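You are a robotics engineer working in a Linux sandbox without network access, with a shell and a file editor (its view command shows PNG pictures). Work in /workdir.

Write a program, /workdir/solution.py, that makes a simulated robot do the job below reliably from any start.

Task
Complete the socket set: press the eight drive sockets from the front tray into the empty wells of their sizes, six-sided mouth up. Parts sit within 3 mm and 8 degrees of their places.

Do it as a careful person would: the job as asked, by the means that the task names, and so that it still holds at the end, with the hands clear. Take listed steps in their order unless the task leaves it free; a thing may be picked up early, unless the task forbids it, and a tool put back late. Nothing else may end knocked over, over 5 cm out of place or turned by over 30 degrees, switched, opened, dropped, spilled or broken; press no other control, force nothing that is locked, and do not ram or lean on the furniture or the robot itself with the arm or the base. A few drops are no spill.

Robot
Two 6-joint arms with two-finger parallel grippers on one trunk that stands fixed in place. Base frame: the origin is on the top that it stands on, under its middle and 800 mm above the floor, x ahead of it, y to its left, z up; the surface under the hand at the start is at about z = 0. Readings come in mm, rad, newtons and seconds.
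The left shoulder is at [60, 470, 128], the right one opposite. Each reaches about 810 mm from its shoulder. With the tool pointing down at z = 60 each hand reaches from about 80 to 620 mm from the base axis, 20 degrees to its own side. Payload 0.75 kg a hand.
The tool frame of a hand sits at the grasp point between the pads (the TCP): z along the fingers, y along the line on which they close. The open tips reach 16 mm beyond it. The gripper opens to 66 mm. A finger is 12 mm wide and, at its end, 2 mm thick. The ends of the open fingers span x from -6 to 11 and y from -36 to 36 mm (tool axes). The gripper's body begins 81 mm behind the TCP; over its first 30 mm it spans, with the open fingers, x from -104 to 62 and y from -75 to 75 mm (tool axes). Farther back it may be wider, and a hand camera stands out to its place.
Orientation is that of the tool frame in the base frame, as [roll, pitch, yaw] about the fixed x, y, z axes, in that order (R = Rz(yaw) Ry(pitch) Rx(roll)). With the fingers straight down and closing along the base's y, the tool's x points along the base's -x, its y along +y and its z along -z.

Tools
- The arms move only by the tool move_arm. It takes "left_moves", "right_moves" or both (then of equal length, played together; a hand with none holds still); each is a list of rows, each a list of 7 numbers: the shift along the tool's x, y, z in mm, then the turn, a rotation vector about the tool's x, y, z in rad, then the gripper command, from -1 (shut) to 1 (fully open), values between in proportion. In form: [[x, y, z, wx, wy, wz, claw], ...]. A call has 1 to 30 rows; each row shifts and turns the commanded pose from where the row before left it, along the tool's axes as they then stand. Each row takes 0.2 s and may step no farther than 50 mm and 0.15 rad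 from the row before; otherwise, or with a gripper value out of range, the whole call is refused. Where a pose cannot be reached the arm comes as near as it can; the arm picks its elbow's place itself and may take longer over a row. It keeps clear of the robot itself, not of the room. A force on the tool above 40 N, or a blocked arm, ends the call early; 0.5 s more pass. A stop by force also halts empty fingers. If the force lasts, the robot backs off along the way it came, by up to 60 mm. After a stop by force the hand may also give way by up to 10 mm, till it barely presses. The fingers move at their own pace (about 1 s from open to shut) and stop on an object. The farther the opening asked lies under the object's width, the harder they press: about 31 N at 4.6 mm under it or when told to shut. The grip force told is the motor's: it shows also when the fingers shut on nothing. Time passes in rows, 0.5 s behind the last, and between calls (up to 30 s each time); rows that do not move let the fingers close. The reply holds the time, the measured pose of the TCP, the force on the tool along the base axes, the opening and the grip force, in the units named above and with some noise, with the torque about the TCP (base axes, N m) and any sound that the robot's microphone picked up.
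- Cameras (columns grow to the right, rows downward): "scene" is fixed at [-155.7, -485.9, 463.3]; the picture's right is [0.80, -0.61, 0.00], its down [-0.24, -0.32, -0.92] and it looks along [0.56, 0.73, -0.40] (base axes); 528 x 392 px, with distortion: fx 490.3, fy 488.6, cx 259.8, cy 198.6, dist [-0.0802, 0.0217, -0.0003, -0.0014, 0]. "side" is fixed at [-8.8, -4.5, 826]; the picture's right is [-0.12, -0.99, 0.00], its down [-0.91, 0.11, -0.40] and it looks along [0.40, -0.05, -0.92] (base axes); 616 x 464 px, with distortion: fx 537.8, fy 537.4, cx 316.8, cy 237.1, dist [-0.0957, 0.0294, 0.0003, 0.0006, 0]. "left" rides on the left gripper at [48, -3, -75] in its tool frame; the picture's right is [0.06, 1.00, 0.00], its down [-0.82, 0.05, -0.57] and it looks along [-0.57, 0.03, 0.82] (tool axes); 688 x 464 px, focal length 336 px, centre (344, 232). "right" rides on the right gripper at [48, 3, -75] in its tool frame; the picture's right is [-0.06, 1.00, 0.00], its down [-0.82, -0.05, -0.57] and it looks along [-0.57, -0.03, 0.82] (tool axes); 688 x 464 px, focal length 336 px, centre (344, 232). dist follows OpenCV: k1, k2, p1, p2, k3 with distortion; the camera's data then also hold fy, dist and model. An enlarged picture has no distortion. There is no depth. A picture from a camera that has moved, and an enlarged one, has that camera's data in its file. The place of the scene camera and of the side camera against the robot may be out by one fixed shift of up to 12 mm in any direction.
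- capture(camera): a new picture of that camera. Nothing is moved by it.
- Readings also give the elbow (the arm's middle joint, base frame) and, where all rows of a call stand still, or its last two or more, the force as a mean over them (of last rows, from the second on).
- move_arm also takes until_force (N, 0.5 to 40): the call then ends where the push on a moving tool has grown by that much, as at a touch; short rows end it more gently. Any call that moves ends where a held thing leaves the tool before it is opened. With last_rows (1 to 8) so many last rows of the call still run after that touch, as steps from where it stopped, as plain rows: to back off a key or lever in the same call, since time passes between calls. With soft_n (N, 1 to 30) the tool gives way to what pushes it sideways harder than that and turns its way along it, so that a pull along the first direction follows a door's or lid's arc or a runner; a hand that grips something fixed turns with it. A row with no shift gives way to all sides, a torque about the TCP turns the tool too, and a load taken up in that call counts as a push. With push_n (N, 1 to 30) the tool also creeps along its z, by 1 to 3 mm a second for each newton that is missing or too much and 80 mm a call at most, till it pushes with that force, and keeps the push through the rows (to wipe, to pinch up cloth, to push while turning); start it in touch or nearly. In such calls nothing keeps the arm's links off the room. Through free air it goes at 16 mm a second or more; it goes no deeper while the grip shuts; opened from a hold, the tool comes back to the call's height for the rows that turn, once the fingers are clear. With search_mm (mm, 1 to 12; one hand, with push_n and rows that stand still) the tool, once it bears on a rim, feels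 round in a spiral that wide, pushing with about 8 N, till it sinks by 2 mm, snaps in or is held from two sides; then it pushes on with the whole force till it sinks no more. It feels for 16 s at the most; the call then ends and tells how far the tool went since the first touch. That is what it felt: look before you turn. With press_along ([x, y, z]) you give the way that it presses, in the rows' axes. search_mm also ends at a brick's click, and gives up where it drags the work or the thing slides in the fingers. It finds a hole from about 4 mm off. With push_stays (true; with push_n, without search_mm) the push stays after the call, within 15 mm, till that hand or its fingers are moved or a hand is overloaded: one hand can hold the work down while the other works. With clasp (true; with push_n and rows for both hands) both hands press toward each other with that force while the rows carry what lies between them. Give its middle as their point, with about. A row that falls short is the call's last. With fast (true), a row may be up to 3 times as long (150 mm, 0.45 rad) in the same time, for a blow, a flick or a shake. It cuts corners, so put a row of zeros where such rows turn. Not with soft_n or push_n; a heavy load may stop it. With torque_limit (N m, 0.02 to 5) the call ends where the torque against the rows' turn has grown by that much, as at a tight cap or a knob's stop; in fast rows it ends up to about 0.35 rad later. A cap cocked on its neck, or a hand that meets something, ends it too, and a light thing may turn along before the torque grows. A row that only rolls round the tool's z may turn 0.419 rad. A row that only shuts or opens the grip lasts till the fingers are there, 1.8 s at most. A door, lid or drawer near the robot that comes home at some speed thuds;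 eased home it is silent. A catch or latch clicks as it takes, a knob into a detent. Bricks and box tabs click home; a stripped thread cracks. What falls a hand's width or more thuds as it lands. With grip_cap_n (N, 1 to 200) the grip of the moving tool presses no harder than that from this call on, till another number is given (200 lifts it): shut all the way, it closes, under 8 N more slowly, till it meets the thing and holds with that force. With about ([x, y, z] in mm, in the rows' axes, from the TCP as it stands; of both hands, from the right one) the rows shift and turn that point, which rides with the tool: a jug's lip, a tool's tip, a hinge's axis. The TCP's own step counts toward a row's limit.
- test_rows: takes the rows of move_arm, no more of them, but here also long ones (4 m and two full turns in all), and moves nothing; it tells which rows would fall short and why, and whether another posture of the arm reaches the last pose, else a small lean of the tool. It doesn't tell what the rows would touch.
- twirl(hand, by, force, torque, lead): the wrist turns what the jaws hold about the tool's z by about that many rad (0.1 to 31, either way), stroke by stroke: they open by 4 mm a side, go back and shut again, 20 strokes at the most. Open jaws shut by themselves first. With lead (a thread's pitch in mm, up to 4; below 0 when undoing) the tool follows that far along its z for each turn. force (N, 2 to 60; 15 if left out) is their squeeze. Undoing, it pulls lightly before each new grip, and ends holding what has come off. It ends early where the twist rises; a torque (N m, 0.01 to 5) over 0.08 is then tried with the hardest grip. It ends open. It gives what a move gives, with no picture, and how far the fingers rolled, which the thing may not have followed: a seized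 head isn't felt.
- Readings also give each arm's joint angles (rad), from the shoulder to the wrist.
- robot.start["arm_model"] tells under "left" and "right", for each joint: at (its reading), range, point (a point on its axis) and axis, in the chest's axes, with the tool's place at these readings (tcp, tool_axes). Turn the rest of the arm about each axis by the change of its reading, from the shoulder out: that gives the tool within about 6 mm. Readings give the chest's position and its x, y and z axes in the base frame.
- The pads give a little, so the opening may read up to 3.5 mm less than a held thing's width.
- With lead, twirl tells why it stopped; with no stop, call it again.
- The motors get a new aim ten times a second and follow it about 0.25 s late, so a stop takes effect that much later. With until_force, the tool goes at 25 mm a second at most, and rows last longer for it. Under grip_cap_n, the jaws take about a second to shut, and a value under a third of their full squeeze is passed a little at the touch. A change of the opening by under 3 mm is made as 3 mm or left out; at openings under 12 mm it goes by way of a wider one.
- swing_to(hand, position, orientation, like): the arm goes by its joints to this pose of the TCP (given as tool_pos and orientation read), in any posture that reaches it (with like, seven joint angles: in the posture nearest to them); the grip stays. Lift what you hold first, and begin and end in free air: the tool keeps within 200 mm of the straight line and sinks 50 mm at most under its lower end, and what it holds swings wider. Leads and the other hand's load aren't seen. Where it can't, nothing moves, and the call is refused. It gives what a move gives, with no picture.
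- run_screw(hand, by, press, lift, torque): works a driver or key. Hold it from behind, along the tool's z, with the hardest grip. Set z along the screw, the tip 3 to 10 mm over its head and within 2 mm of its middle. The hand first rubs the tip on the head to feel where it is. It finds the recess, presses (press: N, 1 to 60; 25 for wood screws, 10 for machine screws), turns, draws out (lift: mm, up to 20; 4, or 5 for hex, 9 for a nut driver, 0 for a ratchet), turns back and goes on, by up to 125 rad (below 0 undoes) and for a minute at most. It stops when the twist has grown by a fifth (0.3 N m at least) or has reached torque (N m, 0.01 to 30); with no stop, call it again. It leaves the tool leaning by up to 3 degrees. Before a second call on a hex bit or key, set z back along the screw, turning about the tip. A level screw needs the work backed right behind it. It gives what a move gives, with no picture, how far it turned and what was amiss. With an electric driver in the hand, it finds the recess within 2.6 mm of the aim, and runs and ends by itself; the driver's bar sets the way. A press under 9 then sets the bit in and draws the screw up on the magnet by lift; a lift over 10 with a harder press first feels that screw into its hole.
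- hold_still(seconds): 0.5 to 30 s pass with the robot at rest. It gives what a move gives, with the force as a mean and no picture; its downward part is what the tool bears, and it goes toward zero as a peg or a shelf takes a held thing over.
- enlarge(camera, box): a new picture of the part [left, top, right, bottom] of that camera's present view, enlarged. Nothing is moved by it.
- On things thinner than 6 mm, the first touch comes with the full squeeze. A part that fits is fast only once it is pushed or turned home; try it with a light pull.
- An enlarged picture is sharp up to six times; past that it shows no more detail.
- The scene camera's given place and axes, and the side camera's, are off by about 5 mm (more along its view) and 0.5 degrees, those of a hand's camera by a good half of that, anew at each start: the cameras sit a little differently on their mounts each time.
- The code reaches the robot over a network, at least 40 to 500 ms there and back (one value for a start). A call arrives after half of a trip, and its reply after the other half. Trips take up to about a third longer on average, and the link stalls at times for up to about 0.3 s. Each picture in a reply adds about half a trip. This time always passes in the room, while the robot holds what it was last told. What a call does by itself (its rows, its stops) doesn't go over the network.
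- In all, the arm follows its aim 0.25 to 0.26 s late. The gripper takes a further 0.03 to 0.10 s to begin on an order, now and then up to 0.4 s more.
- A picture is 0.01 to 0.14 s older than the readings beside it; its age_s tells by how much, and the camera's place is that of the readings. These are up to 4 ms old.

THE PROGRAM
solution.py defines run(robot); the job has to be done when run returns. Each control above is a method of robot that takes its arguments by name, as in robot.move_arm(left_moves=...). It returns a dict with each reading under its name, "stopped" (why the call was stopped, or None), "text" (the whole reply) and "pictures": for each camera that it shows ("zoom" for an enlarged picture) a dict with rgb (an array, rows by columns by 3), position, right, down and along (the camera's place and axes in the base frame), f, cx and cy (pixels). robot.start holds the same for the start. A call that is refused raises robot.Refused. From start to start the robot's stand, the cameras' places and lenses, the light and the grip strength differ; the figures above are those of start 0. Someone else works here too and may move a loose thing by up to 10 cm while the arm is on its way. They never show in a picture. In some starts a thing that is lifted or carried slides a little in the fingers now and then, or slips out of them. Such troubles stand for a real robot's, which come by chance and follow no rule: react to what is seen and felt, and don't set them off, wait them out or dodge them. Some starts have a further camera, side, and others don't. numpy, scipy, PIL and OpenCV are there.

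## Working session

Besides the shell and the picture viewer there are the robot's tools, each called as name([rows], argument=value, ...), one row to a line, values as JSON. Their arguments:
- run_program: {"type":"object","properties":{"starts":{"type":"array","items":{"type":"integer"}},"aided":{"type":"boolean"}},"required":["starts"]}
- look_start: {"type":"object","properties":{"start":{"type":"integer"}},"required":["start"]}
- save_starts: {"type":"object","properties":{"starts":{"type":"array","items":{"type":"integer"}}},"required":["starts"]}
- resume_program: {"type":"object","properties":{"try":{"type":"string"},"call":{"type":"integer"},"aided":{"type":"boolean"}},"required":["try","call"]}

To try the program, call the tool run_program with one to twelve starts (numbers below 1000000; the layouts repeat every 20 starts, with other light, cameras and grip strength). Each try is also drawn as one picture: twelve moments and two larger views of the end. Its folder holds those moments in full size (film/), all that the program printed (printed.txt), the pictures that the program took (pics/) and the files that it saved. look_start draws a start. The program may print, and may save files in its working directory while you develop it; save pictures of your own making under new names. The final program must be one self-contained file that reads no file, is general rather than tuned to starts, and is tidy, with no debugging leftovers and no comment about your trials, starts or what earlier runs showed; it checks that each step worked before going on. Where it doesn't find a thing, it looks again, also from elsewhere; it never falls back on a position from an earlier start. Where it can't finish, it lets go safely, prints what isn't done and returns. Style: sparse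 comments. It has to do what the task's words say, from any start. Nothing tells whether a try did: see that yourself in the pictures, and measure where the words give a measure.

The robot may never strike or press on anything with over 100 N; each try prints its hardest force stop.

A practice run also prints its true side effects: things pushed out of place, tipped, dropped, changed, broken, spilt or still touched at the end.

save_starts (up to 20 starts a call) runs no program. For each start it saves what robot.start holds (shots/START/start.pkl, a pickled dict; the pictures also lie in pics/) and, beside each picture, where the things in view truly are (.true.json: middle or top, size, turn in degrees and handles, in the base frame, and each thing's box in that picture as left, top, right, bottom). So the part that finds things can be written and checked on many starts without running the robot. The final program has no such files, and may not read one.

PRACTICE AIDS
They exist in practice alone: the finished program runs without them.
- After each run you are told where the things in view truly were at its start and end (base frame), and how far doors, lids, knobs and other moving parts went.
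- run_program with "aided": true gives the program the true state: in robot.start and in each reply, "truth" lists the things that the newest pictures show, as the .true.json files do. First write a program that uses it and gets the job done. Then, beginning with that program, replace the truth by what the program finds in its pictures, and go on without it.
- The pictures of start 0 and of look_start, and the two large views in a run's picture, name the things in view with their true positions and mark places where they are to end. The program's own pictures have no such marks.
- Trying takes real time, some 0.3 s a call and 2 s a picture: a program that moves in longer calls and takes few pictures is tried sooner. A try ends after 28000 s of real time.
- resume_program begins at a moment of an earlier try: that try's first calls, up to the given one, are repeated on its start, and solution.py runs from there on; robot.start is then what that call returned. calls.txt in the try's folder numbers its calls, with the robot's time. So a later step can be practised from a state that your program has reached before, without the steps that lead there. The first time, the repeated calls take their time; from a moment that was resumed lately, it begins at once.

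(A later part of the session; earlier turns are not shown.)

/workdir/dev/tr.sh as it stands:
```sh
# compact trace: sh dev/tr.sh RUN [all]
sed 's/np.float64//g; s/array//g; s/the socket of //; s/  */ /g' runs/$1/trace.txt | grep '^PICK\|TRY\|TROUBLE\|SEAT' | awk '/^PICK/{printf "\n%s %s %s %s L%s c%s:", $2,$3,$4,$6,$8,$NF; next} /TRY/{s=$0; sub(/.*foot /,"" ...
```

run_program(starts=[52,53,60,61,63,64,66,67,69,70,80,81])

```text
start 52: the program ran to its end; ended at 1445 s after 923 calls; force stops 0; side effects: none; picture: runs/050_start52/film.png
truly, at the start (base frame, mm): three-eighths drive socket middle [261.0, 108.0, 23.0], turned -90.0 degrees; three-eighths drive socket middle [260.0, -64.0, 23.0], turned -90.0 degrees; three-eighths drive socket middle [260.0, 22.0, 23.0], turned 83.0 degrees; three-eighths drive socket middle [279.0, 151.0, 21.0], turned 83.0 degrees; three-eighths drive socket middle [260.0, -150.0, 21.0], turned 78.0 degrees; three-eighths drive socket middle [278.0, -21.0, 21.0], turned 87.0 degrees; quarter drive socket middle [279.0, 65.0, 20.0], turned 80.0 degrees; quarter drive socket middle [270.0, -116.0, 20.0], turned -9.0 degrees; small ratchet reversing lever middle [351.0, 144.0, 36.0], turned to -24.0 degrees (shut -24.0, open 24.0); small ratchet release button middle [352.0, 163.0, 36.0], slid to -0.0 (shut 0.0, open 2.0); small ratchet middle [352.0, 102.0, 30.0], turned -90.0 degrees; large ratchet reversing lever middle [419.0, 142.0, 36.0], turned to -24.0 degrees (shut -24.0, open 24.0); large ratchet release button middle [421.0, 166.0, 36.0], slid to -0.0 (shut 0.0, open 2.0); quarter drive socket middle [329.0, 220.0, 26.0], turned -42.0 degrees; quarter drive socket middle [310.0, 220.0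, 26.0], turned 89.0 degrees; quarter drive socket middle [351.0, 218.0, 26.0], turned 150.0 degrees
truly, at the end (base frame, mm): three-eighths drive socket middle [458.0, 30.0, 23.0], turned -125.0 degrees; three-eighths drive socket middle [459.0, 96.0, 23.0], turned -110.0 degrees; three-eighths drive socket middle [459.0, -57.0, 23.0], turned 100.0 degrees; three-eighths drive socket middle [462.0, 175.0, 25.0], turned 46.0 degrees; three-eighths drive socket middle [463.0, -151.0, 25.0], turned 11.0 degrees; three-eighths drive socket middle [438.0, 217.0, 25.0], turned 150.0 degrees; quarter drive socket middle [275.0, -219.0, 26.0], turned 11.0 degrees; quarter drive socket middle [229.0, 219.0, 26.0], turned 56.0 degrees; flange nut middle [260.0, 282.0, 23.0], turned -90.0 degrees; wide stud washer middle [260.0, 282.0, 19.0], turned -90.0 degrees; steel parts dish middle [270.0, -430.0, 21.0], turned -90.0 degrees; flange nut middle [371.0, 278.0, 23.0], turned -90.0 degrees; wide stud washer middle [371.0, 278.0, 19.0], turned -90.0 degrees; quarter drive socket middle [292.0, -218.0, 26.0], turned 153.0 degrees; quarter drive socket middle [310.0, -218.0, 26.0], turned 87.0 degrees; quarter drive socket middle [259.0, -218.0, 26.0], turned -12.0 degrees
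truly, parts that move: small ratchet reversing lever turns from -24 (shut) to 24 (open) degrees: -24 at the start, -24 to -24 on the way, -24 at the end; small ratchet release button slides from 0 (shut) to 2 (open) mm: -0 at the start, -0 to -0 on the way, -0 at the end; large ratchet reversing lever turns from -24 (shut) to 24 (open) degrees: -24 at the start, -24 to -24 on the way, -24 at the end; large ratchet release button slides from 0 (shut) to 2 (open) mm: -0 at the start, -0 to -0 on the way, -0 at the end
a move fell short: stopped in row 15 (right hand): the held thing left the tool; the commanded pose is now the measured one
all 8 sockets are seated

start 53: the program ran to its end; ended at 707 s after 559 calls; force stops 0; side effects: none; picture: runs/050_start53/film.png
truly, at the start (base frame, mm): three-eighths drive socket middle [261.0, 108.0, 23.0], turned -90.0 degrees; three-eighths drive socket middle [260.0, -64.0, 23.0], turned -90.0 degrees; three-eighths drive socket middle [260.0, 22.0, 23.0], turned 83.0 degrees; three-eighths drive socket middle [279.0, 151.0, 21.0], turned 83.0 degrees; three-eighths drive socket middle [260.0, -150.0, 21.0], turned 78.0 degrees; three-eighths drive socket middle [278.0, -21.0, 21.0], turned 87.0 degrees; quarter drive socket middle [279.0, 65.0, 20.0], turned 80.0 degrees; quarter drive socket middle [270.0, -116.0, 20.0], turned -9.0 degrees; small ratchet release button middle [352.0, 163.0, 36.0], slid to -0.0 (shut 0.0, open 2.0); small ratchet reversing lever middle [351.0, 144.0, 36.0], turned to -24.0 degrees (shut -24.0, open 24.0); large ratchet release button middle [421.0, 166.0, 36.0], slid to -0.0 (shut 0.0, open 2.0); large ratchet reversing lever middle [419.0, 142.0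, 36.0], turned to -24.0 degrees (shut -24.0, open 24.0); three-eighths drive socket middle [378.0, 219.0, 25.0], turned -111.0 degrees; quarter drive socket middle [351.0, 218.0, 26.0], turned 150.0 degrees; nylon pouch middle [383.0, -106.0, 28.0]; three-eighths drive socket middle [398.0, 218.0, 25.0], turned 164.0 degrees
truly, at the end (base frame, mm): three-eighths drive socket middle [458.0, 30.0, 23.0], turned -176.0 degrees; three-eighths drive socket middle [458.0, 97.0, 23.0], turned -112.0 degrees; three-eighths drive socket middle [460.0, -57.0, 23.0], turned 106.0 degrees; three-eighths drive socket middle [462.0, 175.0, 25.0], turned 47.0 degrees; three-eighths drive socket middle [463.0, -151.0, 25.0], turned 112.0 degrees; three-eighths drive socket middle [438.0, 217.0, 25.0], turned 146.0 degrees; quarter drive socket middle [275.0, -218.0, 26.0], turned 9.0 degrees; quarter drive socket middle [228.0, 220.0, 26.0], turned 50.0 degrees; flange nut middle [260.0, 282.0, 23.0], turned -90.0 degrees; wide stud washer middle [260.0, 282.0, 19.0], turned -90.0 degrees; flange nut middle [371.0, 278.0, 23.0], turned -90.0 degrees; steel parts dish middle [270.0, -430.0, 21.0], turned -90.0 degrees; wide stud washer middle [371.0, 278.0, 19.0], turned -90.0 degrees; quarter drive socket middle [291.0, 220.0, 26.0], turned 88.0 degrees; quarter drive socket middle [274.0, 220.0, 26.0], turned 90.0 degrees; quarter drive socket middle [310.0, 220.0, 26.0], turned 89.0 degrees
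truly, parts that move: small ratchet release button slides from 0 (shut) to 2 (open) mm: -0 at the start, -0 to -0 on the way, -0 at the end; small ratchet reversing lever turns from -24 (shut) to 24 (open) degrees: -24 at the start, -24 to -24 on the way, -24 at the end; large ratchet release button slides from 0 (shut) to 2 (open) mm: -0 at the start, -0 to -0 on the way, -0 at the end; large ratchet reversing lever turns from -24 (shut) to 24 (open) degrees: -24 at the start, -24 to -24 on the way, -24 at the end
a move fell short: stopped in row 10 (left hand): the held thing left the tool; the commanded pose is now the measured one
all 8 sockets are seated

start 60: the program ran to its end; ended at 739 s after 573 calls; force stops 0; side effects: none; picture: runs/050_start60/film.png
truly, at the start (base frame, mm): three-eighths drive socket middle [311.0, 108.0, 23.0], turned -90.0 degrees; three-eighths drive socket middle [310.0, -64.0, 23.0], turned -90.0 degrees; three-eighths drive socket middle [310.0, 22.0, 23.0], turned 83.0 degrees; three-eighths drive socket middle [329.0, 151.0, 21.0], turned 83.0 degrees; three-eighths drive socket middle [310.0, -150.0, 21.0], turned 78.0 degrees; three-eighths drive socket middle [328.0, -21.0, 21.0], turned 87.0 degrees; quarter drive socket middle [329.0, 65.0, 20.0], turned 80.0 degrees; quarter drive socket middle [320.0, -116.0, 20.0], turned -9.0 degrees; quarter drive socket middle [309.0, -218.0, 26.0], turned -12.0 degrees; quarter drive socket middle [342.0, -218.0, 26.0], turned 153.0 degrees; quarter drive socket middle [294.0, -218.0, 26.0], turned 159.0 degrees; quarter drive socket middle [360.0, -218.0, 26.0], turned 87.0 degrees; quarter drive socket middle [279.0, -218.0, 26.0], turned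 -173.0 degrees; quarter drive socket middle [379.0, -218.0, 26.0], turned -115.0 degrees; quarter drive socket middle [264.0, -218.0, 26.0], turned -21.0 degrees; quarter drive socket middle [400.0, -218.0, 26.0], turned 6.0 degrees
truly, at the end (base frame, mm): three-eighths drive socket middle [507.0, 30.0, 23.0], turned -78.0 degrees; three-eighths drive socket middle [508.0, 97.0, 23.0], turned -119.0 degrees; three-eighths drive socket middle [510.0, -56.0, 23.0], turned 61.0 degrees; three-eighths drive socket middle [512.0, 174.0, 25.0], turned 41.0 degrees; three-eighths drive socket middle [512.0, -151.0, 25.0], turned 121.0 degrees; three-eighths drive socket middle [488.0, 217.0, 25.0], turned 151.0 degrees; quarter drive socket middle [325.0, -218.0, 26.0], turned 12.0 degrees; quarter drive socket middle [278.0, 221.0, 26.0], turned 55.0 degrees; flange nut middle [310.0, 282.0, 23.0], turned -90.0 degrees; wide stud washer middle [310.0, 282.0, 19.0], turned -90.0 degrees; steel parts dish middle [320.0, -430.0, 21.0], turned -90.0 degrees; quarter drive socket middle [294.0, -218.0, 26.0], turned 159.0 degrees; quarter drive socket middle [279.0, -218.0, 26.0], turned -173.0 degrees; quarter drive socket middle [309.0, -218.0, 26.0], turned -12.0 degrees; quarter drive socket middle [264.0, -218.0, 26.0], turned -21.0 degrees; quarter drive socket middle [292.0, 220.0, 26.0], turned 36.0 degrees
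truly, parts that move: small ratchet release button slides from 0 (shut) to 2 (open) mm: -0 at the start, -0 to -0 on the way, -0 at the end; small ratchet reversing lever turns from -24 (shut) to 24 (open) degrees: -24 at the start, -24 to -24 on the way, -24 at the end; large ratchet release button slides from 0 (shut) to 2 (open) mm: -0 at the start, -0 to -0 on the way, -0 at the end; large ratchet reversing lever turns from -24 (shut) to 24 (open) degrees: -24 at the start, -24 to -24 on the way, -24 at the end
the socket of 22 x 30 mm is not where it was
all 8 sockets are seated

start 61: the program ran to its end; ended at 823 s after 653 calls; force stops 0; side effects: none; picture: runs/050_start61/film.png
truly, at the start (base frame, mm): three-eighths drive socket middle [261.0, 58.0, 23.0], turned -90.0 degrees; three-eighths drive socket middle [260.0, -114.0, 23.0], turned -90.0 degrees; three-eighths drive socket middle [260.0, -28.0, 23.0], turned 83.0 degrees; three-eighths drive socket middle [279.0, 101.0, 21.0], turned 83.0 degrees; three-eighths drive socket middle [260.0, -200.0, 21.0], turned 78.0 degrees; three-eighths drive socket middle [278.0, -71.0, 21.0], turned 87.0 degrees; quarter drive socket middle [279.0, 15.0, 20.0], turned 80.0 degrees; quarter drive socket middle [270.0, -166.0, 20.0], turned -9.0 degrees; small ratchet release button middle [352.0, 113.0, 36.0], slid to -0.0 (shut 0.0, open 2.0); small ratchet reversing lever middle [351.0, 94.0, 36.0], turned to -24.0 degrees (shut -24.0, open 24.0); small ratchet middle [352.0, 52.0, 30.0], turned -90.0 degrees; quarter drive socket middle [329.0, 170.0, 26.0], turned -42.0 degrees; quarter drive socket middle [351.0, 168.0, 26.0], turned 150.0 degrees; large ratchet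 release button middle [421.0, 116.0, 36.0], slid to -0.0 (shut 0.0, open 2.0); quarter drive socket middle [310.0, 170.0, 26.0], turned 89.0 degrees; large ratchet reversing lever middle [419.0, 92.0, 36.0], turned to -24.0 degrees (shut -24.0, open 24.0)
truly, at the end (base frame, mm): three-eighths drive socket middle [457.0, -20.0, 23.0], turned -62.0 degrees; three-eighths drive socket middle [458.0, 47.0, 23.0], turned -108.0 degrees; three-eighths drive socket middle [459.0, -107.0, 23.0], turned -178.0 degrees; three-eighths drive socket middle [461.0, 124.0, 25.0], turned 57.0 degrees; three-eighths drive socket middle [463.0, -201.0, 25.0], turned 122.0 degrees; three-eighths drive socket middle [438.0, 167.0, 25.0], turned 149.0 degrees; quarter drive socket middle [275.0, -268.0, 26.0], turned 11.0 degrees; quarter drive socket middle [229.0, 170.0, 26.0], turned 46.0 degrees; quarter drive socket middle [292.0, -268.0, 26.0], turned 153.0 degrees; quarter drive socket middle [310.0, -268.0, 26.0], turned 87.0 degrees; quarter drive socket middle [259.0, -268.0, 26.0], turned -12.0 degrees; quarter drive socket middle [244.0, -268.0, 26.0], turned 159.0 degrees; quarter drive socket middle [329.0, -268.0, 26.0], turned -115.0 degrees; quarter drive socket middle [229.0, -268.0, 26.0], turned -173.0 degrees; quarter drive socket middle [350.0, -268.0, 26.0], turned 6.0 degrees; quarter drive socket middle [214.0, -268.0, 26.0], turned -21.0 degrees
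truly, parts that move: small ratchet release button slides from 0 (shut) to 2 (open) mm: -0 at the start, -0 to -0 on the way, -0 at the end; small ratchet reversing lever turns from -24 (shut) to 24 (open) degrees: -24 at the start, -24 to -24 on the way, -24 at the end; large ratchet release button slides from 0 (shut) to 2 (open) mm: -0 at the start, -0 to -0 on the way, -0 at the end; large ratchet reversing lever turns from -24 (shut) to 24 (open) degrees: -24 at the start, -24 to -24 on the way, -24 at the end
a move fell short: stopped in row 11 (right hand): the held thing left the tool; the commanded pose is now the measured one
the socket of 11 x 25 mm goes back for a new grasp
all 8 sockets are seated

start 63: the program ran to its end; ended at 810 s after 542 calls; force stops 0; side effects: none; picture: runs/050_start63/film.png
truly, at the start (base frame, mm): three-eighths drive socket middle [311.0, 108.0, 23.0], turned -90.0 degrees; three-eighths drive socket middle [310.0, -64.0, 23.0], turned -90.0 degrees; three-eighths drive socket middle [310.0, 22.0, 23.0], turned 83.0 degrees; three-eighths drive socket middle [329.0, 151.0, 21.0], turned 83.0 degrees; three-eighths drive socket middle [310.0, -150.0, 21.0], turned 78.0 degrees; three-eighths drive socket middle [328.0, -21.0, 21.0], turned 87.0 degrees; quarter drive socket middle [329.0, 65.0, 20.0], turned 80.0 degrees; quarter drive socket middle [320.0, -116.0, 20.0], turned -9.0 degrees; quarter drive socket middle [309.0, -218.0, 26.0], turned -12.0 degrees; quarter drive socket middle [342.0, -218.0, 26.0], turned 153.0 degrees; quarter drive socket middle [294.0, -218.0, 26.0], turned 159.0 degrees; quarter drive socket middle [360.0, -218.0, 26.0], turned 87.0 degrees; nylon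 pouch middle [433.0, -106.0, 28.0]; quarter drive socket middle [279.0, -218.0, 26.0], turned -173.0 degrees; quarter drive socket middle [379.0, -218.0, 26.0], turned -115.0 degrees; quarter drive socket middle [264.0, -218.0, 26.0], turned -21.0 degrees
truly, at the end (base frame, mm): three-eighths drive socket middle [508.0, 30.0, 23.0], turned -78.0 degrees; three-eighths drive socket middle [509.0, 96.0, 23.0], turned -121.0 degrees; three-eighths drive socket middle [510.0, -56.0, 23.0], turned 109.0 degrees; three-eighths drive socket middle [512.0, 174.0, 25.0], turned 41.0 degrees; three-eighths drive socket middle [513.0, -151.0, 25.0], turned 119.0 degrees; three-eighths drive socket middle [488.0, 217.0, 25.0], turned 148.0 degrees; quarter drive socket middle [325.0, -219.0, 26.0], turned 14.0 degrees; quarter drive socket middle [278.0, 220.0, 26.0], turned 55.0 degrees; flange nut middle [310.0, 282.0, 23.0], turned -90.0 degrees; wide stud washer middle [310.0, 282.0, 19.0], turned -90.0 degrees; quarter drive socket middle [292.0, 220.0, 26.0], turned 36.0 degrees; quarter drive socket middle [264.0, 220.0, 26.0], turned 98.0 degrees; quarter drive socket middle [307.0, 220.0, 26.0], turned -105.0 degrees; steel parts dish middle [320.0, -430.0, 21.0], turned -90.0 degrees; quarter drive socket middle [279.0, -218.0, 26.0], turned -173.0 degrees; quarter drive socket middle [294.0, -218.0, 26.0], turned 159.0 degrees
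truly, parts that move: small ratchet release button slides from 0 (shut) to 2 (open) mm: -0 at the start, -0 to -0 on the way, -0 at the end; small ratchet reversing lever turns from -24 (shut) to 24 (open) degrees: -24 at the start, -24 to -24 on the way, -24 at the end; large ratchet release button slides from 0 (shut) to 2 (open) mm: -0 at the start, -0 to -0 on the way, -0 at the end; large ratchet reversing lever turns from -24 (shut) to 24 (open) degrees: -24 at the start, -24 to -24 on the way, -24 at the end
all 8 sockets are seated

start 64: the program ran to its end; ended at 797 s after 578 calls; force stops 0; side effects: none; picture: runs/050_start64/film.png
truly, at the start (base frame, mm): three-eighths drive socket middle [261.0, 58.0, 23.0], turned -90.0 degrees; three-eighths drive socket middle [260.0, -114.0, 23.0], turned -90.0 degrees; three-eighths drive socket middle [260.0, -28.0, 23.0], turned 83.0 degrees; three-eighths drive socket middle [279.0, 101.0, 21.0], turned 83.0 degrees; three-eighths drive socket middle [260.0, -200.0, 21.0], turned 78.0 degrees; three-eighths drive socket middle [278.0, -71.0, 21.0], turned 87.0 degrees; quarter drive socket middle [279.0, 15.0, 20.0], turned 80.0 degrees; quarter drive socket middle [270.0, -166.0, 20.0], turned -9.0 degrees; small ratchet reversing lever middle [351.0, 94.0, 36.0], turned to -24.0 degrees (shut -24.0, open 24.0); small ratchet release button middle [352.0, 113.0, 36.0], slid to -0.0 (shut 0.0, open 2.0); small ratchet middle [352.0, 52.0, 30.0], turned -90.0 degrees; large ratchet reversing lever middle [419.0, 92.0, 36.0], turned to -24.0 degrees (shut -24.0, open 24.0); large ratchet release button middle [421.0, 116.0, 36.0], slid to -0.0 (shut 0.0, open 2.0); quarter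 drive socket middle [351.0, 168.0, 26.0], turned 150.0 degrees; quarter drive socket middle [329.0, 170.0, 26.0], turned -42.0 degrees; quarter drive socket middle [310.0, 170.0, 26.0], turned 89.0 degrees
truly, at the end (base frame, mm): three-eighths drive socket middle [457.0, -20.0, 23.0], turned -66.0 degrees; three-eighths drive socket middle [459.0, 46.0, 23.0], turned -107.0 degrees; three-eighths drive socket middle [459.0, -106.0, 23.0], turned 105.0 degrees; three-eighths drive socket middle [462.0, 124.0, 25.0], turned 54.0 degrees; three-eighths drive socket middle [463.0, -201.0, 25.0], turned 118.0 degrees; three-eighths drive socket middle [438.0, 167.0, 25.0], turned 151.0 degrees; quarter drive socket middle [275.0, -268.0, 26.0], turned 11.0 degrees; quarter drive socket middle [228.0, 170.0, 26.0], turned 18.0 degrees; quarter drive socket middle [259.0, -268.0, 26.0], turned -12.0 degrees; quarter drive socket middle [292.0, -268.0, 26.0], turned 153.0 degrees; quarter drive socket middle [244.0, -268.0, 26.0], turned 159.0 degrees; quarter drive socket middle [310.0, -268.0, 26.0], turned 87.0 degrees; quarter drive socket middle [229.0, -268.0, 26.0], turned -173.0 degrees; quarter drive socket middle [329.0, -268.0, 26.0], turned -115.0 degrees; quarter drive socket middle [214.0, -268.0, 26.0], turned -21.0 degrees; quarter drive socket middle [350.0, -268.0, 26.0], turned 6.0 degrees
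truly, parts that move: small ratchet reversing lever turns from -24 (shut) to 24 (open) degrees: -24 at the start, -24 to -24 on the way, -24 at the end; small ratchet release button slides from 0 (shut) to 2 (open) mm: -0 at the start, -0 to -0 on the way, -0 at the end; large ratchet reversing lever turns from -24 (shut) to 24 (open) degrees: -24 at the start, -24 to -24 on the way, -24 at the end; large ratchet release button slides from 0 (shut) to 2 (open) mm: -0 at the start, -0 to -0 on the way, -0 at the end
the socket of 11 x 25 mm goes back for a new grasp
all 8 sockets are seated

start 66: the program ran to its end; ended at 750 s after 560 calls; force stops 0; side effects: none; picture: runs/050_start66/film.png
truly, at the start (base frame, mm): three-eighths drive socket middle [311.0, 108.0, 23.0], turned -90.0 degrees; three-eighths drive socket middle [310.0, -64.0, 23.0], turned -90.0 degrees; three-eighths drive socket middle [310.0, 22.0, 23.0], turned 83.0 degrees; three-eighths drive socket middle [329.0, 151.0, 21.0], turned 83.0 degrees; three-eighths drive socket middle [310.0, -150.0, 21.0], turned 78.0 degrees; three-eighths drive socket middle [328.0, -21.0, 21.0], turned 87.0 degrees; quarter drive socket middle [329.0, 65.0, 20.0], turned 80.0 degrees; quarter drive socket middle [320.0, -116.0, 20.0], turned -9.0 degrees; small ratchet release button middle [402.0, 163.0, 36.0], slid to -0.0 (shut 0.0, open 2.0); small ratchet reversing lever middle [401.0, 144.0, 36.0], turned to -24.0 degrees (shut -24.0, open 24.0); quarter drive socket middle [360.0, 220.0, 26.0], turned 89.0 degrees; quarter drive socket middle [379.0, 220.0, 26.0], turned -42.0 degrees; quarter drive socket middle [341.0, 220.0, 26.0], turned 88.0 degrees; quarter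 drive socket middle [401.0, 218.0, 26.0], turned 150.0 degrees; quarter drive socket middle [324.0, 220.0, 26.0], turned 90.0 degrees; quarter drive socket middle [307.0, 220.0, 26.0], turned -105.0 degrees
truly, at the end (base frame, mm): three-eighths drive socket middle [508.0, 29.0, 23.0], turned -79.0 degrees; three-eighths drive socket middle [509.0, 97.0, 23.0], turned -118.0 degrees; three-eighths drive socket middle [510.0, -56.0, 23.0], turned 108.0 degrees; three-eighths drive socket middle [512.0, 174.0, 25.0], turned 33.0 degrees; three-eighths drive socket middle [513.0, -151.0, 25.0], turned 119.0 degrees; three-eighths drive socket middle [487.0, 218.0, 25.0], turned 149.0 degrees; quarter drive socket middle [325.0, -218.0, 26.0], turned 9.0 degrees; quarter drive socket middle [278.0, 220.0, 26.0], turned 51.0 degrees; flange nut middle [310.0, 282.0, 23.0], turned -90.0 degrees; wide stud washer middle [310.0, 282.0, 19.0], turned -90.0 degrees; quarter drive socket middle [294.0, -218.0, 26.0], turned 159.0 degrees; quarter drive socket middle [279.0, -218.0, 26.0], turned -173.0 degrees; steel parts dish middle [320.0, -430.0, 21.0], turned -90.0 degrees; quarter drive socket middle [309.0, -218.0, 26.0], turned -12.0 degrees; quarter drive socket middle [264.0, -218.0, 26.0], turned -21.0 degrees; quarter drive socket middle [295.0, 220.0, 26.0], turned 36.0 degrees
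truly, parts that move: small ratchet release button slides from 0 (shut) to 2 (open) mm: -0 at the start, -0 to -0 on the way, -0 at the end; small ratchet reversing lever turns from -24 (shut) to 24 (open) degrees: -24 at the start, -24 to -24 on the way, -24 at the end; large ratchet release button slides from 0 (shut) to 2 (open) mm: -0 at the start, -0 to -0 on the way, -0 at the end; large ratchet reversing lever turns from -24 (shut) to 24 (open) degrees: -24 at the start, -24 to -24 on the way, -24 at the end
all 8 sockets are seated

start 67: the program ran to its end; ended at 843 s after 642 calls; force stops 0; side effects: none; picture: runs/050_start67/film.png
truly, at the start (base frame, mm): three-eighths drive socket middle [261.0, 58.0, 23.0], turned -90.0 degrees; three-eighths drive socket middle [260.0, -114.0, 23.0], turned -90.0 degrees; three-eighths drive socket middle [260.0, -28.0, 23.0], turned 83.0 degrees; three-eighths drive socket middle [279.0, 101.0, 21.0], turned 83.0 degrees; three-eighths drive socket middle [260.0, -200.0, 21.0], turned 78.0 degrees; three-eighths drive socket middle [278.0, -71.0, 21.0], turned 87.0 degrees; quarter drive socket middle [279.0, 15.0, 20.0], turned 80.0 degrees; quarter drive socket middle [270.0, -166.0, 20.0], turned -9.0 degrees; small ratchet reversing lever middle [351.0, 94.0, 36.0], turned to -24.0 degrees (shut -24.0, open 24.0); small ratchet release button middle [352.0, 113.0, 36.0], slid to -0.0 (shut 0.0, open 2.0); small ratchet middle [352.0, 52.0, 30.0], turned -90.0 degrees; large ratchet reversing lever middle [419.0, 92.0, 36.0], turned to -24.0 degrees (shut -24.0, open 24.0); large ratchet release button middle [421.0, 116.0, 36.0], slid to -0.0 (shut 0.0, open 2.0); large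 ratchet middle [420.0, 31.0, 28.0], turned -90.0 degrees; quarter drive socket middle [351.0, 168.0, 26.0], turned 150.0 degrees; quarter drive socket middle [329.0, 170.0, 26.0], turned -42.0 degrees
truly, at the end (base frame, mm): three-eighths drive socket middle [458.0, -20.0, 23.0], turned -71.0 degrees; three-eighths drive socket middle [459.0, 47.0, 23.0], turned -107.0 degrees; three-eighths drive socket middle [460.0, -107.0, 23.0], turned 104.0 degrees; three-eighths drive socket middle [462.0, 124.0, 25.0], turned 55.0 degrees; three-eighths drive socket middle [463.0, -201.0, 25.0], turned 120.0 degrees; three-eighths drive socket middle [438.0, 167.0, 25.0], turned 150.0 degrees; quarter drive socket middle [275.0, -269.0, 26.0], turned 11.0 degrees; quarter drive socket middle [229.0, 170.0, 26.0], turned 23.0 degrees; quarter drive socket middle [294.0, -268.0, 26.0], turned 154.0 degrees; quarter drive socket middle [311.0, -268.0, 26.0], turned 87.0 degrees; quarter drive socket middle [259.0, -268.0, 26.0], turned -12.0 degrees; quarter drive socket middle [244.0, -268.0, 26.0], turned 159.0 degrees; quarter drive socket middle [329.0, -268.0, 26.0], turned -115.0 degrees; quarter drive socket middle [229.0, -268.0, 26.0], turned -173.0 degrees; pressure sensor middle [440.0, 450.0, 94.0], turned -90.0 degrees; quarter drive socket middle [350.0, -268.0, 26.0], turned 6.0 degrees
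truly, parts that move: small ratchet reversing lever turns from -24 (shut) to 24 (open) degrees: -24 at the start, -24 to -24 on the way, -24 at the end; small ratchet release button slides from 0 (shut) to 2 (open) mm: -0 at the start, -0 to -0 on the way, -0 at the end; large ratchet reversing lever turns from -24 (shut) to 24 (open) degrees: -24 at the start, -24 to -24 on the way, -24 at the end; large ratchet release button slides from 0 (shut) to 2 (open) mm: -0 at the start, -0 to -0 on the way, -0 at the end
the socket of 11 x 25 mm goes back for a new grasp
all 8 sockets are seated

start 69: the program ran to its end; ended at 879 s after 589 calls; force stops 0; side effects: none; picture: runs/050_start69/film.png
truly, at the start (base frame, mm): three-eighths drive socket middle [311.0, 108.0, 23.0], turned -90.0 degrees; three-eighths drive socket middle [310.0, -64.0, 23.0], turned -90.0 degrees; three-eighths drive socket middle [310.0, 22.0, 23.0], turned 83.0 degrees; three-eighths drive socket middle [329.0, 151.0, 21.0], turned 83.0 degrees; three-eighths drive socket middle [310.0, -150.0, 21.0], turned 78.0 degrees; three-eighths drive socket middle [328.0, -21.0, 21.0], turned 87.0 degrees; quarter drive socket middle [329.0, 65.0, 20.0], turned 80.0 degrees; quarter drive socket middle [320.0, -116.0, 20.0], turned -9.0 degrees; small ratchet reversing lever middle [401.0, 144.0, 36.0], turned to -24.0 degrees (shut -24.0, open 24.0); small ratchet release button middle [402.0, 163.0, 36.0], slid to -0.0 (shut 0.0, open 2.0); small ratchet middle [402.0, 102.0, 30.0], turned -90.0 degrees; quarter drive socket middle [324.0, 220.0, 26.0], turned 90.0 degrees; quarter drive socket middle [341.0, 220.0, 26.0], turned 88.0 degrees; quarter drive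 socket middle [307.0, 220.0, 26.0], turned -105.0 degrees; quarter drive socket middle [292.0, 220.0, 26.0], turned 36.0 degrees; quarter drive socket middle [342.0, -218.0, 26.0], turned 153.0 degrees
truly, at the end (base frame, mm): three-eighths drive socket middle [508.0, 30.0, 23.0], turned -120.0 degrees; three-eighths drive socket middle [509.0, 96.0, 23.0], turned -119.0 degrees; three-eighths drive socket middle [509.0, -56.0, 23.0], turned 110.0 degrees; three-eighths drive socket middle [512.0, 175.0, 25.0], turned 40.0 degrees; three-eighths drive socket middle [513.0, -151.0, 25.0], turned 119.0 degrees; three-eighths drive socket middle [488.0, 217.0, 25.0], turned 151.0 degrees; quarter drive socket middle [325.0, -218.0, 26.0], turned 8.0 degrees; quarter drive socket middle [278.0, 220.0, 26.0], turned 55.0 degrees; flange nut middle [310.0, 282.0, 23.0], turned -90.0 degrees; wide stud washer middle [310.0, 282.0, 19.0], turned -90.0 degrees; steel parts dish middle [320.0, -430.0, 21.0], turned -90.0 degrees; quarter drive socket middle [292.0, 220.0, 26.0], turned 36.0 degrees; quarter drive socket middle [264.0, 220.0, 26.0], turned 98.0 degrees; quarter drive socket middle [307.0, 220.0, 26.0], turned -105.0 degrees; quarter drive socket middle [279.0, -218.0, 26.0], turned -173.0 degrees; quarter drive socket middle [294.0, -218.0, 26.0], turned 159.0 degrees
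truly, parts that move: small ratchet reversing lever turns from -24 (shut) to 24 (open) degrees: -24 at the start, -24 to -24 on the way, -24 at the end; small ratchet release button slides from 0 (shut) to 2 (open) mm: -0 at the start, -0 to -0 on the way, -0 at the end; large ratchet release button slides from 0 (shut) to 2 (open) mm: -0 at the start, -0 to -0 on the way, -0 at the end; large ratchet reversing lever turns from -24 (shut) to 24 (open) degrees: -24 at the start, -24 to -24 on the way, -24 at the end
a move fell short: stopped in row 6 (left hand): the held thing left the tool; the commanded pose is now the measured one
all 8 sockets are seated

start 70: the program ran to its end; ended at 848 s after 598 calls; force stops 0; side effects: none; picture: runs/050_start70/film.png
truly, at the start (base frame, mm): three-eighths drive socket middle [261.0, 58.0, 23.0], turned -90.0 degrees; three-eighths drive socket middle [260.0, -114.0, 23.0], turned -90.0 degrees; three-eighths drive socket middle [260.0, -28.0, 23.0], turned 83.0 degrees; three-eighths drive socket middle [279.0, 101.0, 21.0], turned 83.0 degrees; three-eighths drive socket middle [260.0, -200.0, 21.0], turned 78.0 degrees; three-eighths drive socket middle [278.0, -71.0, 21.0], turned 87.0 degrees; quarter drive socket middle [279.0, 15.0, 20.0], turned 80.0 degrees; quarter drive socket middle [270.0, -166.0, 20.0], turned -9.0 degrees; small ratchet release button middle [352.0, 113.0, 36.0], slid to -0.0 (shut 0.0, open 2.0); small ratchet reversing lever middle [351.0, 94.0, 36.0], turned to -24.0 degrees (shut -24.0, open 24.0); small ratchet middle [352.0, 52.0, 30.0], turned -90.0 degrees; quarter drive socket middle [329.0, 170.0, 26.0], turned -42.0 degrees; quarter drive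 socket middle [351.0, 168.0, 26.0], turned 150.0 degrees; quarter drive socket middle [310.0, 170.0, 26.0], turned 89.0 degrees; large ratchet release button middle [421.0, 116.0, 36.0], slid to -0.0 (shut 0.0, open 2.0); large ratchet reversing lever middle [419.0, 92.0, 36.0], turned to -24.0 degrees (shut -24.0, open 24.0)
truly, at the end (base frame, mm): three-eighths drive socket middle [457.0, -20.0, 23.0], turned -66.0 degrees; three-eighths drive socket middle [459.0, 46.0, 23.0], turned -110.0 degrees; three-eighths drive socket middle [460.0, -106.0, 23.0], turned 106.0 degrees; three-eighths drive socket middle [462.0, 124.0, 25.0], turned 54.0 degrees; three-eighths drive socket middle [463.0, -201.0, 25.0], turned 120.0 degrees; three-eighths drive socket middle [438.0, 168.0, 25.0], turned 152.0 degrees; quarter drive socket middle [275.0, -268.0, 26.0], turned 11.0 degrees; quarter drive socket middle [229.0, 170.0, 26.0], turned 17.0 degrees; quarter drive socket middle [292.0, -268.0, 26.0], turned 153.0 degrees; quarter drive socket middle [310.0, -268.0, 26.0], turned 87.0 degrees; quarter drive socket middle [259.0, -268.0, 26.0], turned -12.0 degrees; quarter drive socket middle [244.0, -268.0, 26.0], turned 159.0 degrees; quarter drive socket middle [329.0, -268.0, 26.0], turned -115.0 degrees; quarter drive socket middle [229.0, -268.0, 26.0], turned -173.0 degrees; quarter drive socket middle [350.0, -268.0, 26.0], turned 6.0 degrees; quarter drive socket middle [214.0, -268.0, 26.0], turned -21.0 degrees
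truly, parts that move: small ratchet release button slides from 0 (shut) to 2 (open) mm: -0 at the start, -0 to -0 on the way, -0 at the end; small ratchet reversing lever turns from -24 (shut) to 24 (open) degrees: -24 at the start, -24 to -24 on the way, -24 at the end; large ratchet release button slides from 0 (shut) to 2 (open) mm: -0 at the start, -0 to -0 on the way, -0 at the end; large ratchet reversing lever turns from -24 (shut) to 24 (open) degrees: -24 at the start, -24 to -24 on the way, -24 at the end
the socket of 11 x 25 mm goes back for a new grasp
all 8 sockets are seated

start 80: the program ran to its end; ended at 755 s after 545 calls; force stops 0; side effects: none; picture: runs/050_start80/film.png
truly, at the start (base frame, mm): three-eighths drive socket middle [311.0, 108.0, 23.0], turned -90.0 degrees; three-eighths drive socket middle [310.0, -64.0, 23.0], turned -90.0 degrees; three-eighths drive socket middle [310.0, 22.0, 23.0], turned 83.0 degrees; three-eighths drive socket middle [329.0, 151.0, 21.0], turned 83.0 degrees; three-eighths drive socket middle [310.0, -150.0, 21.0], turned 78.0 degrees; three-eighths drive socket middle [328.0, -21.0, 21.0], turned 87.0 degrees; quarter drive socket middle [329.0, 65.0, 20.0], turned 80.0 degrees; quarter drive socket middle [320.0, -116.0, 20.0], turned -9.0 degrees; nylon pouch middle [433.0, -106.0, 28.0]; quarter drive socket middle [342.0, -218.0, 26.0], turned 153.0 degrees; quarter drive socket middle [309.0, -218.0, 26.0], turned -12.0 degrees; quarter drive socket middle [360.0, -218.0, 26.0], turned 87.0 degrees; quarter drive socket middle [294.0, -218.0, 26.0], turned 159.0 degrees; quarter drive socket middle [379.0, -218.0, 26.0], turned -115.0 degrees; quarter drive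 socket middle [279.0, -218.0, 26.0], turned -173.0 degrees; quarter drive socket middle [264.0, -218.0, 26.0], turned -21.0 degrees
truly, at the end (base frame, mm): three-eighths drive socket middle [507.0, 30.0, 23.0], turned -81.0 degrees; three-eighths drive socket middle [509.0, 96.0, 23.0], turned -117.0 degrees; three-eighths drive socket middle [510.0, -57.0, 23.0], turned 110.0 degrees; three-eighths drive socket middle [512.0, 174.0, 25.0], turned 39.0 degrees; three-eighths drive socket middle [513.0, -151.0, 25.0], turned 119.0 degrees; three-eighths drive socket middle [488.0, 217.0, 25.0], turned 149.0 degrees; quarter drive socket middle [325.0, -218.0, 26.0], turned 13.0 degrees; quarter drive socket middle [279.0, 220.0, 26.0], turned 56.0 degrees; flange nut middle [310.0, 282.0, 23.0], turned -90.0 degrees; wide stud washer middle [310.0, 282.0, 19.0], turned -90.0 degrees; quarter drive socket middle [294.0, -218.0, 26.0], turned 159.0 degrees; quarter drive socket middle [279.0, -218.0, 26.0], turned -173.0 degrees; steel parts dish middle [320.0, -430.0, 21.0], turned -90.0 degrees; quarter drive socket middle [309.0, -218.0, 26.0], turned -12.0 degrees; quarter drive socket middle [292.0, 220.0, 26.0], turned 36.0 degrees; quarter drive socket middle [264.0, -218.0, 26.0], turned -21.0 degrees
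truly, parts that move: small ratchet reversing lever turns from -24 (shut) to 24 (open) degrees: -24 at the start, -24 to -24 on the way, -24 at the end; small ratchet release button slides from 0 (shut) to 2 (open) mm: -0 at the start, -0 to -0 on the way, -0 at the end; large ratchet release button slides from 0 (shut) to 2 (open) mm: -0 at the start, -0 to -0 on the way, -0 at the end; large ratchet reversing lever turns from -24 (shut) to 24 (open) degrees: -24 at the start, -24 to -24 on the way, -24 at the end
all 8 sockets are seated

start 81: the program ran to its end; ended at 788 s after 595 calls; force stops 0; side effects: none; picture: runs/050_start81/film.png
truly, at the start (base frame, mm): three-eighths drive socket middle [261.0, 58.0, 23.0], turned -90.0 degrees; three-eighths drive socket middle [260.0, -114.0, 23.0], turned -90.0 degrees; three-eighths drive socket middle [260.0, -28.0, 23.0], turned 83.0 degrees; three-eighths drive socket middle [279.0, 101.0, 21.0], turned 83.0 degrees; three-eighths drive socket middle [260.0, -200.0, 21.0], turned 78.0 degrees; three-eighths drive socket middle [278.0, -71.0, 21.0], turned 87.0 degrees; quarter drive socket middle [279.0, 15.0, 20.0], turned 80.0 degrees; quarter drive socket middle [270.0, -166.0, 20.0], turned -9.0 degrees; small ratchet reversing lever middle [351.0, 94.0, 36.0], turned to -24.0 degrees (shut -24.0, open 24.0); small ratchet release button middle [352.0, 113.0, 36.0], slid to -0.0 (shut 0.0, open 2.0); small ratchet middle [352.0, 52.0, 30.0], turned -90.0 degrees; large ratchet reversing lever middle [419.0, 92.0, 36.0], turned to -24.0 degrees (shut -24.0, open 24.0); large ratchet release button middle [421.0, 116.0, 36.0], slid to -0.0 (shut 0.0, open 2.0); quarter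 drive socket middle [351.0, 168.0, 26.0], turned 150.0 degrees; quarter drive socket middle [329.0, 170.0, 26.0], turned -42.0 degrees; quarter drive socket middle [310.0, 170.0, 26.0], turned 89.0 degrees
truly, at the end (base frame, mm): three-eighths drive socket middle [458.0, -20.0, 23.0], turned -69.0 degrees; three-eighths drive socket middle [458.0, 46.0, 23.0], turned -107.0 degrees; three-eighths drive socket middle [460.0, -107.0, 23.0], turned 105.0 degrees; three-eighths drive socket middle [462.0, 124.0, 25.0], turned 56.0 degrees; three-eighths drive socket middle [463.0, -201.0, 25.0], turned 118.0 degrees; three-eighths drive socket middle [437.0, 167.0, 25.0], turned 153.0 degrees; quarter drive socket middle [275.0, -268.0, 26.0], turned 13.0 degrees; quarter drive socket middle [228.0, 170.0, 26.0], turned 19.0 degrees; quarter drive socket middle [292.0, -268.0, 26.0], turned 153.0 degrees; quarter drive socket middle [259.0, -268.0, 26.0], turned -12.0 degrees; quarter drive socket middle [310.0, -268.0, 26.0], turned 87.0 degrees; quarter drive socket middle [244.0, -268.0, 26.0], turned 159.0 degrees; quarter drive socket middle [329.0, -268.0, 26.0], turned -115.0 degrees; quarter drive socket middle [229.0, -268.0, 26.0], turned -173.0 degrees; quarter drive socket middle [350.0, -268.0, 26.0], turned 6.0 degrees; pressure sensor middle [440.0, 450.0, 94.0], turned -90.0 degrees
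truly, parts that move: small ratchet reversing lever turns from -24 (shut) to 24 (open) degrees: -24 at the start, -24 to -24 on the way, -24 at the end; small ratchet release button slides from 0 (shut) to 2 (open) mm: -0 at the start, -0 to -0 on the way, -0 at the end; large ratchet reversing lever turns from -24 (shut) to 24 (open) degrees: -24 at the start, -24 to -24 on the way, -24 at the end; large ratchet release button slides from 0 (shut) to 2 (open) mm: -0 at the start, -0 to -0 on the way, -0 at the end
the socket of 11 x 25 mm goes back for a new grasp
all 8 sockets are seated
```

```bash
cd /workdir; for s in 52 53 60 61 63 64 66 67 69 70 80 81; do echo -n "$s: "; sh dev/tr.sh 050_start$s | grep '^1[124] x 25' | tr '\n' '|' | cut -c1-330; echo; done; sed 's/np.float64//g; s/array//g; s/  */ /g' runs/050_start66/trace.txt | awk '/^PICK/{p=($0~/1[12] x 25/)} p' | cut -c1-130 | head -70
```

```text
52: 11 x 25 left L15 c327: [0.1 1.4 4.9] t 4.4 None call 353 [ 0.8 -0.2 -5.4] t 4.9 None call 367 S36.8|14 x 25 right L3 c381: [-0.1 -0.7 -6.8] t 5.6 None call 417 S38.4|

53: 14 x 25 right L5 c203: [-0.7 -0.9 -5.4] t 5.6 None call 237 S38.1|11 x 25 left L15 c442: [-0.1 0.7 4.7] t 3.9 None call 470 [ 3.1 -1.5 -0.4] t 4.2 None call 483 [ 0.3 -0.2 -5.3] t 4.8 None call 495 S36.1|

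60: 12 x 25 left L21 c129: [ 0.2 0.9 -4.6] t 5.3 None call 163 S37.9|14 x 25 right L9 c450: [-0.1 -0.4 -5.9] t 5.1 None call 485 S38.2|

61: 14 x 25 right L0 c382: [-1.1 -0.8 -6.3] t 6.5 None call 418 S38.6|11 x 25 right L0 c492: !11 x 25 mm goes back for a new grasp call 505|11 x 25 left L9 c546: [-0. 0.8 5.8] t 4.8 None call 574 [ 0.5 0.1 -6.1] t 5.4 None call 588 S38.2|

63: 12 x 25 left L21 c226: [-0. -0.1 -5. ] t 5.2 None call 260 S37.7|14 x 25 right L10 c374: [-0.3 -1.3 5.1] t 4.8 None call 403 [ 0.2 -0.3 -6.5] t 5.1 None call 418 S38.7|

64: 14 x 25 right L0 c272: [-0.4 -0.8 -5.6] t 5.7 None call 305 S38.6|12 x 25 right L0 c470: !11 x 25 mm goes back for a new grasp call 482|12 x 25 left L0 c521: [-0.3 1.4 5.2] t 5.0 None call 548 [-0.1 -0.2 -6. ] t 5.3 None call 562 S37.7|

66: 12 x 25 left L21 c123: [0.7 0.8 5.5] t 4.5 None call 149 [ 1.2 -1.6 11. ] t 3.4 None call 155 [ 3.3 -2.4 0.4] t 4.0 None call 172 [-0.4 0.3 -5.8] t 5.6 None call 196 S38.2|14 x 25 right L9 c409: [-0.1 -0.3 -5.2] t 5.2 None call 444 S38.0|

67: 14 x 25 right L0 c355: [-0.6 0.6 -0.1] t 4.7 None call 387 [1.3 0.4 0.1] t 4.5 None call 399 [-1.8 -0.1 -5.3] t 4.9 None call 412 S38.8|11 x 25 right L0 c532: !11 x 25 mm goes back for a new grasp call 543|11 x 25 left L0 c584: [-0.2 0.9 4.6] t 4.4 None call 610 [ 0.9 -0.2 -5.2] t 4.9 None call 626 S37.7|

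69: 12 x 25 left L21 c123: [-0.1 0.5 -6.9] t 5.7 None call 158 S38.4|14 x 25 right L10 c265: [ 4.2 -0.6 0.1] t 8.7 None call 299 [ 0.1 0.1 -5.3] t 5.4 None call 324 S38.0|

70: 14 x 25 right L0 c394: [ 0.3 -0.5 -5.5] t 5.1 None call 431 S38.3|11 x 25 right L0 c489: !11 x 25 mm goes back for a new grasp call 501|11 x 25 left L0 c541: [0.1 0.5 5.1] t 4.4 None call 566 [ 0.7 -0.2 -6.1] t 5.0 None call 581 S37.4|

80: 12 x 25 left L21 c281: [-0.5 0.6 -6.4] t 5.5 None call 317 S38.1|14 x 25 right L9 c385: [-0.4 -0.6 -5.8] t 5.6 None call 421 S37.8|

81: 14 x 25 right L0 c393: [-0.7 -1. -7.1] t 6.1 None call 427 S38.3|11 x 25 right L0 c491: !11 x 25 mm goes back for a new grasp call 504|11 x 25 left L0 c544: [-0.1 0.4 -5.5] t 5.7 None call 579 S38.0|

PICK the socket of 12 x 25 mm left lean 21 [ 320.39 -117.76 32.76] call 123
 grasp 0.0 14.0 11.600000000000001
 z 56.3 off [ 2.6 -0.5] rub 1.8 [-0.8 0.2 1.8] [ 6. 1. 8. 13. -4. -5.]
 z 47.4 off [1.1 0.4] rub 1.8 [-1.6 3.4 1.6] [ 6. -2. 8. 16. -5. -5.]
 z 43.8 off [-0.9 -0.3] rub 1.8 [-0.5 1.4 0.8] [ 5. 2. 8. 10. -7. -4.]
 z 39.2 off [-0.9 -0.9] rub 1.8 [0.4 0.2 2. ] [ 5. 3. 6. 6. -3. -2.]
 z 35.5 off [0.6 0.2] rub 1.8 [-0.2 -1.1 2.5] [ 5. 3. 4. 12. -1. -2.]
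 z 29.1 off [-0.4 2.3] rub 1.8 [-3. 9.2 -0.8] [ 5. -2. 4. 14. -10. -2.]
 calibrate [-1.28 -0. 4.06] [-1.65 0.4 4.19] (([-1.73, 0.43, 4.22]), (5.61079602433275), (5.787380028580985), (0.90625), (0.009429
 z 61.1 off [-0.2 1.5] rub 1.7 [-0.4 0.8 0.8] [ -5. 9. -1. 8. -2. -10.]
 z 56.4 off [0.6 0. ] rub 1.7 [-0.5 -0.6 1.7] [ -6. 10. -1. 13. 1. -15.]
 z 52.2 off [ 0.2 -0.5] rub 1.6 [-0.3 0.5 1.1] [ -5. 13. -1. 10. 2. -15.]
 z 47.8 off [-0.7 0.6] rub 1.6 [-0.6 0.5 1.4] [ -5. 13. -2. 7. -1. -12.]
 held [-1.68 0.43 4.36] 19.4 score 0.93 unswung 0.93 10.8
 shown fix [-0.09 0.01 0.08] None [280.86 218.08 59.76]
 z 44.7 off [-0.4 -1.2] rub 1.7 [-0.5 -0.9 1.7] [-4. 16. -2. 4. 4. -8.]
 z 39.4 off [-0.5 0.9] rub 1.6 [-1. 1. 1.] [-4. 10. -2. 5. -1. -9.]
 z 36.5 off [0.2 1.2] rub 1.6 [-1.9 1.3 1.7] [-2. 12. -2. 5. -4. -9.]
 z 32.6 off [0.3 1.1] rub 1.6 [-1.5 1.8 2.7] [-3. 10. -2. 8. -5. -9.]
 z 32.5 off [0.7 0.7] rub 1.6 [-4.2 3.5 7. ] [-2. 14. -2. 8. -6. -3.]
 at [ 0.7 1. 32.5] 7.0 1.6300000000000001
 held [-1.68 0.43 4.36] 19.4 score 0.88 unswung 0.88 10.8
 TRY 0 foot [0.7 0.8 5.5] tip z 45.1 tilt 4.5 None call 149
 z 35.4 off [ 0.4 -0.5] rub 1.6 [ 0. -0.3 -3.7] [ -1. -10. -0. 8. -1. -2.]
 z 40.7 off [ 0.1 -0.1] rub 1.6 [ 0.5 -2.4 -2.9] [-0. -9. 0. 6. -3. -1.]
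 z 38.2 off [ 1.7 -0. ] rub 1.6 [-0.6 1.5 2.1] [ 0. 9. -0. 13. 0. -5.]
 z 38.1 off [ 0.9 -0.9] rub 1.6 [-2.4 2.7 6.8] [-1. 20. 1. 11. -2. -7.]
 at [ 0.9 -1.5 38.1] 6.8 1.6300000000000001
 held [-1.68 0.43 4.36] 19.4 score 0.91 unswung 0.91 10.8
 TRY 1 foot [ 1.2 -1.6 11. ] tip z 50.5 tilt 3.4 None call 155
 z 42.5 off [-0.8 -0.6] rub 1.6 [ 2.3 -4.4 0.1] [ 0. -5. 2. 5. -0. -3.]
 z 45.9 off [-0.7 -0.1] rub 1.6 [ 1.7 -2.9 -1.2] [ 0. -5. 2. 5. -1. -3.]
 z 42.7 off [0.4 0.1] rub 1.6 [0.2 1.4 1.2] [ 0. 9. 1. 6. -2. -5.]
 z 42.5 off [ 0.5 -0.3] rub 1.6 [ 0.4 -0.4 1.5] [ 0. 14. 1. 7. -2. -5.]
 z 38.8 off [ 0.1 -0.2] rub 1.4 [-0.8 0.5 0.2] [ 1. 8. 1. 7. 2. -6.]
 z 35.0 off [-0.3 1. ] rub 1.4 [-1.1 1.4 0.2] [ 0. 7. 1. 7. -2. -8.]
 z 33.4 off [-0.3 0.7] rub 1.4 [-0.3 1.8 1.3] [ 0. 8. 1. 7. -5. -7.]
 z 32.4 off [-0.1 0.3] rub 1.4 [-0.2 1.6 1.8] [-0. 10. 1. 8. -5. -8.]
 z 31.4 off [ 0.3 -0.2] rub 1.4 [-0.9 0.3 1.2] [ -0. 11. 1. 9. -4. -13.]
 z 30.8 off [ 0.5 -0.9] rub 1.4 [ 0.6 -0.2 1.5] [ -0. 14. 0. 10. -0. -12.]
 z 27.8 off [-0.2 0.4] rub 1.4 [-1.1 1.4 1.7] [ 0. 10. -0. 9. -2. -12.]
 z 27.5 off [-0.3 0.6] rub 1.4 [-0.7 1.6 1.8] [ 0. 14. -0. 7. -6. -10.]
 z 27.5 off [-0.2 0.3] rub 1.4 [-3.3 3.1 7.3] [ -1. 18. 0. 7. -8. -10.]
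 at [-0.2 -1.2 27.5] 7.3 1.4483000000000001
 at [ 2.4 -2.4 27.4] 6.3 1.4483000000000001
 at [ 3.3 -2.3 27.4] 9.9 1.4483000000000001
 held [-1.68 0.43 4.36] 19.4 score 0.66 unswung 0.66 10.8
 TRY 2 foot [ 3.3 -2.4 0.4] tip z 40.0 tilt 4.0 None call 172
 z 29.9 off [-1.5 1. ] rub 1.4 [ 2.2 -4.1 -1.4] [ 6. -7. 4. 7. -4. -6.]
 z 34.4 off [-0.9 1. ] rub 1.4 [ 2. -2.7 -1.3] [ 5. -9. 4. 10. -4. -5.]
 z 58.9 off [-0. -0.5] rub 1.4 [ 0.3 -0.3 1.4] [-0. 9. 3. 9. -1. -9.]
 z 52.8 off [-0.9 2. ] rub 1.4 [0.2 1.9 0.7] [ -0. 10. -2. 9. -3. -10.]
 z 48.6 off [-0.3 0.8] rub 2.4 [-0.6 0.1 2.4] [ 0. 11. -1. 9. -4. -9.]
 held [-1.68 0.43 4.36] 19.4 score 0.94 unswung 0.94 10.8
 shown fix [-0.01 0.04 0.11] None [281.68 218.1 60.92]
 z 43.6 off [0.2 0.1] rub 2.2 [-1.6 2. 0.8] [ -1. 8. -2. 12. -4. -12.]
 z 42.3 off [ 0.3 -0.6] rub 2.2 [-0.6 0.9 1.5] [ -1. 12. -1. 12. -3. -12.]
 z 38.2 off [-0.6 0.5] rub 2.2 [-2.5 1.8 -0.2] [-1. 11. -2. 7. -6. -9.]
 z 35.1 off [-0.4 -0. ] rub 2.2 [-0.8 0.5 2. ] [-0. 13. -1. 6. -6. -8.]
 z 32.7 off [-0.1 -1.1] rub 2.2 [-0.5 1.7 1. ] [ -1. 11. -2. 7. -1. -10.]
 z 31.5 off [ 0. -0.6] rub 2.2 [-1.6 1.2 0.2] [ -1. 12. -2. 7. -0. -10.]
 z 30.7 off [-0.1 -0.4] rub 2.2 [-0.9 0.5 1.3] [ -1. 14. -2. 5. -1. -10.]
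 z 29.3 off [ 0.4 -1.1] rub 2.2 [-1.3 0.5 1.2] [-1. 15. -2. 7. 3. -8.]
 z 27.2 off [-0.3 -0.3] rub 2.2 [-1. 1. 1.1] [-1. 13. -1. 4. 1. -5.]
 z 26.7 off [ 0.1 -0.4] rub 2.2 [-0.6 -0.4 0.8] [-1. 16. -1. 4. 1. -5.]
 z 24.9 off [ 0.9 -0.5] rub 2.2 [-0.9 -0.7 1.9] [ -3. 13. -1. 13. 2. -10.]
 z 23.1 off [ 0.4 -0.2] rub 2.2 [-0.4 0.1 0.9] [-3. 13. -1. 12. 2. -9.]
 z 22.5 off [ 0.4 -0.5] rub 2.2 [-0.8 0.2 4.5] [-2. 15. -1. 12. 2. -8.]
 at [-0.4 0.2 22.5] 4.5 2.24
 held [-1.27 0.43 5.49] 19.4 score 0.54 unswung 0.54 10.8
```

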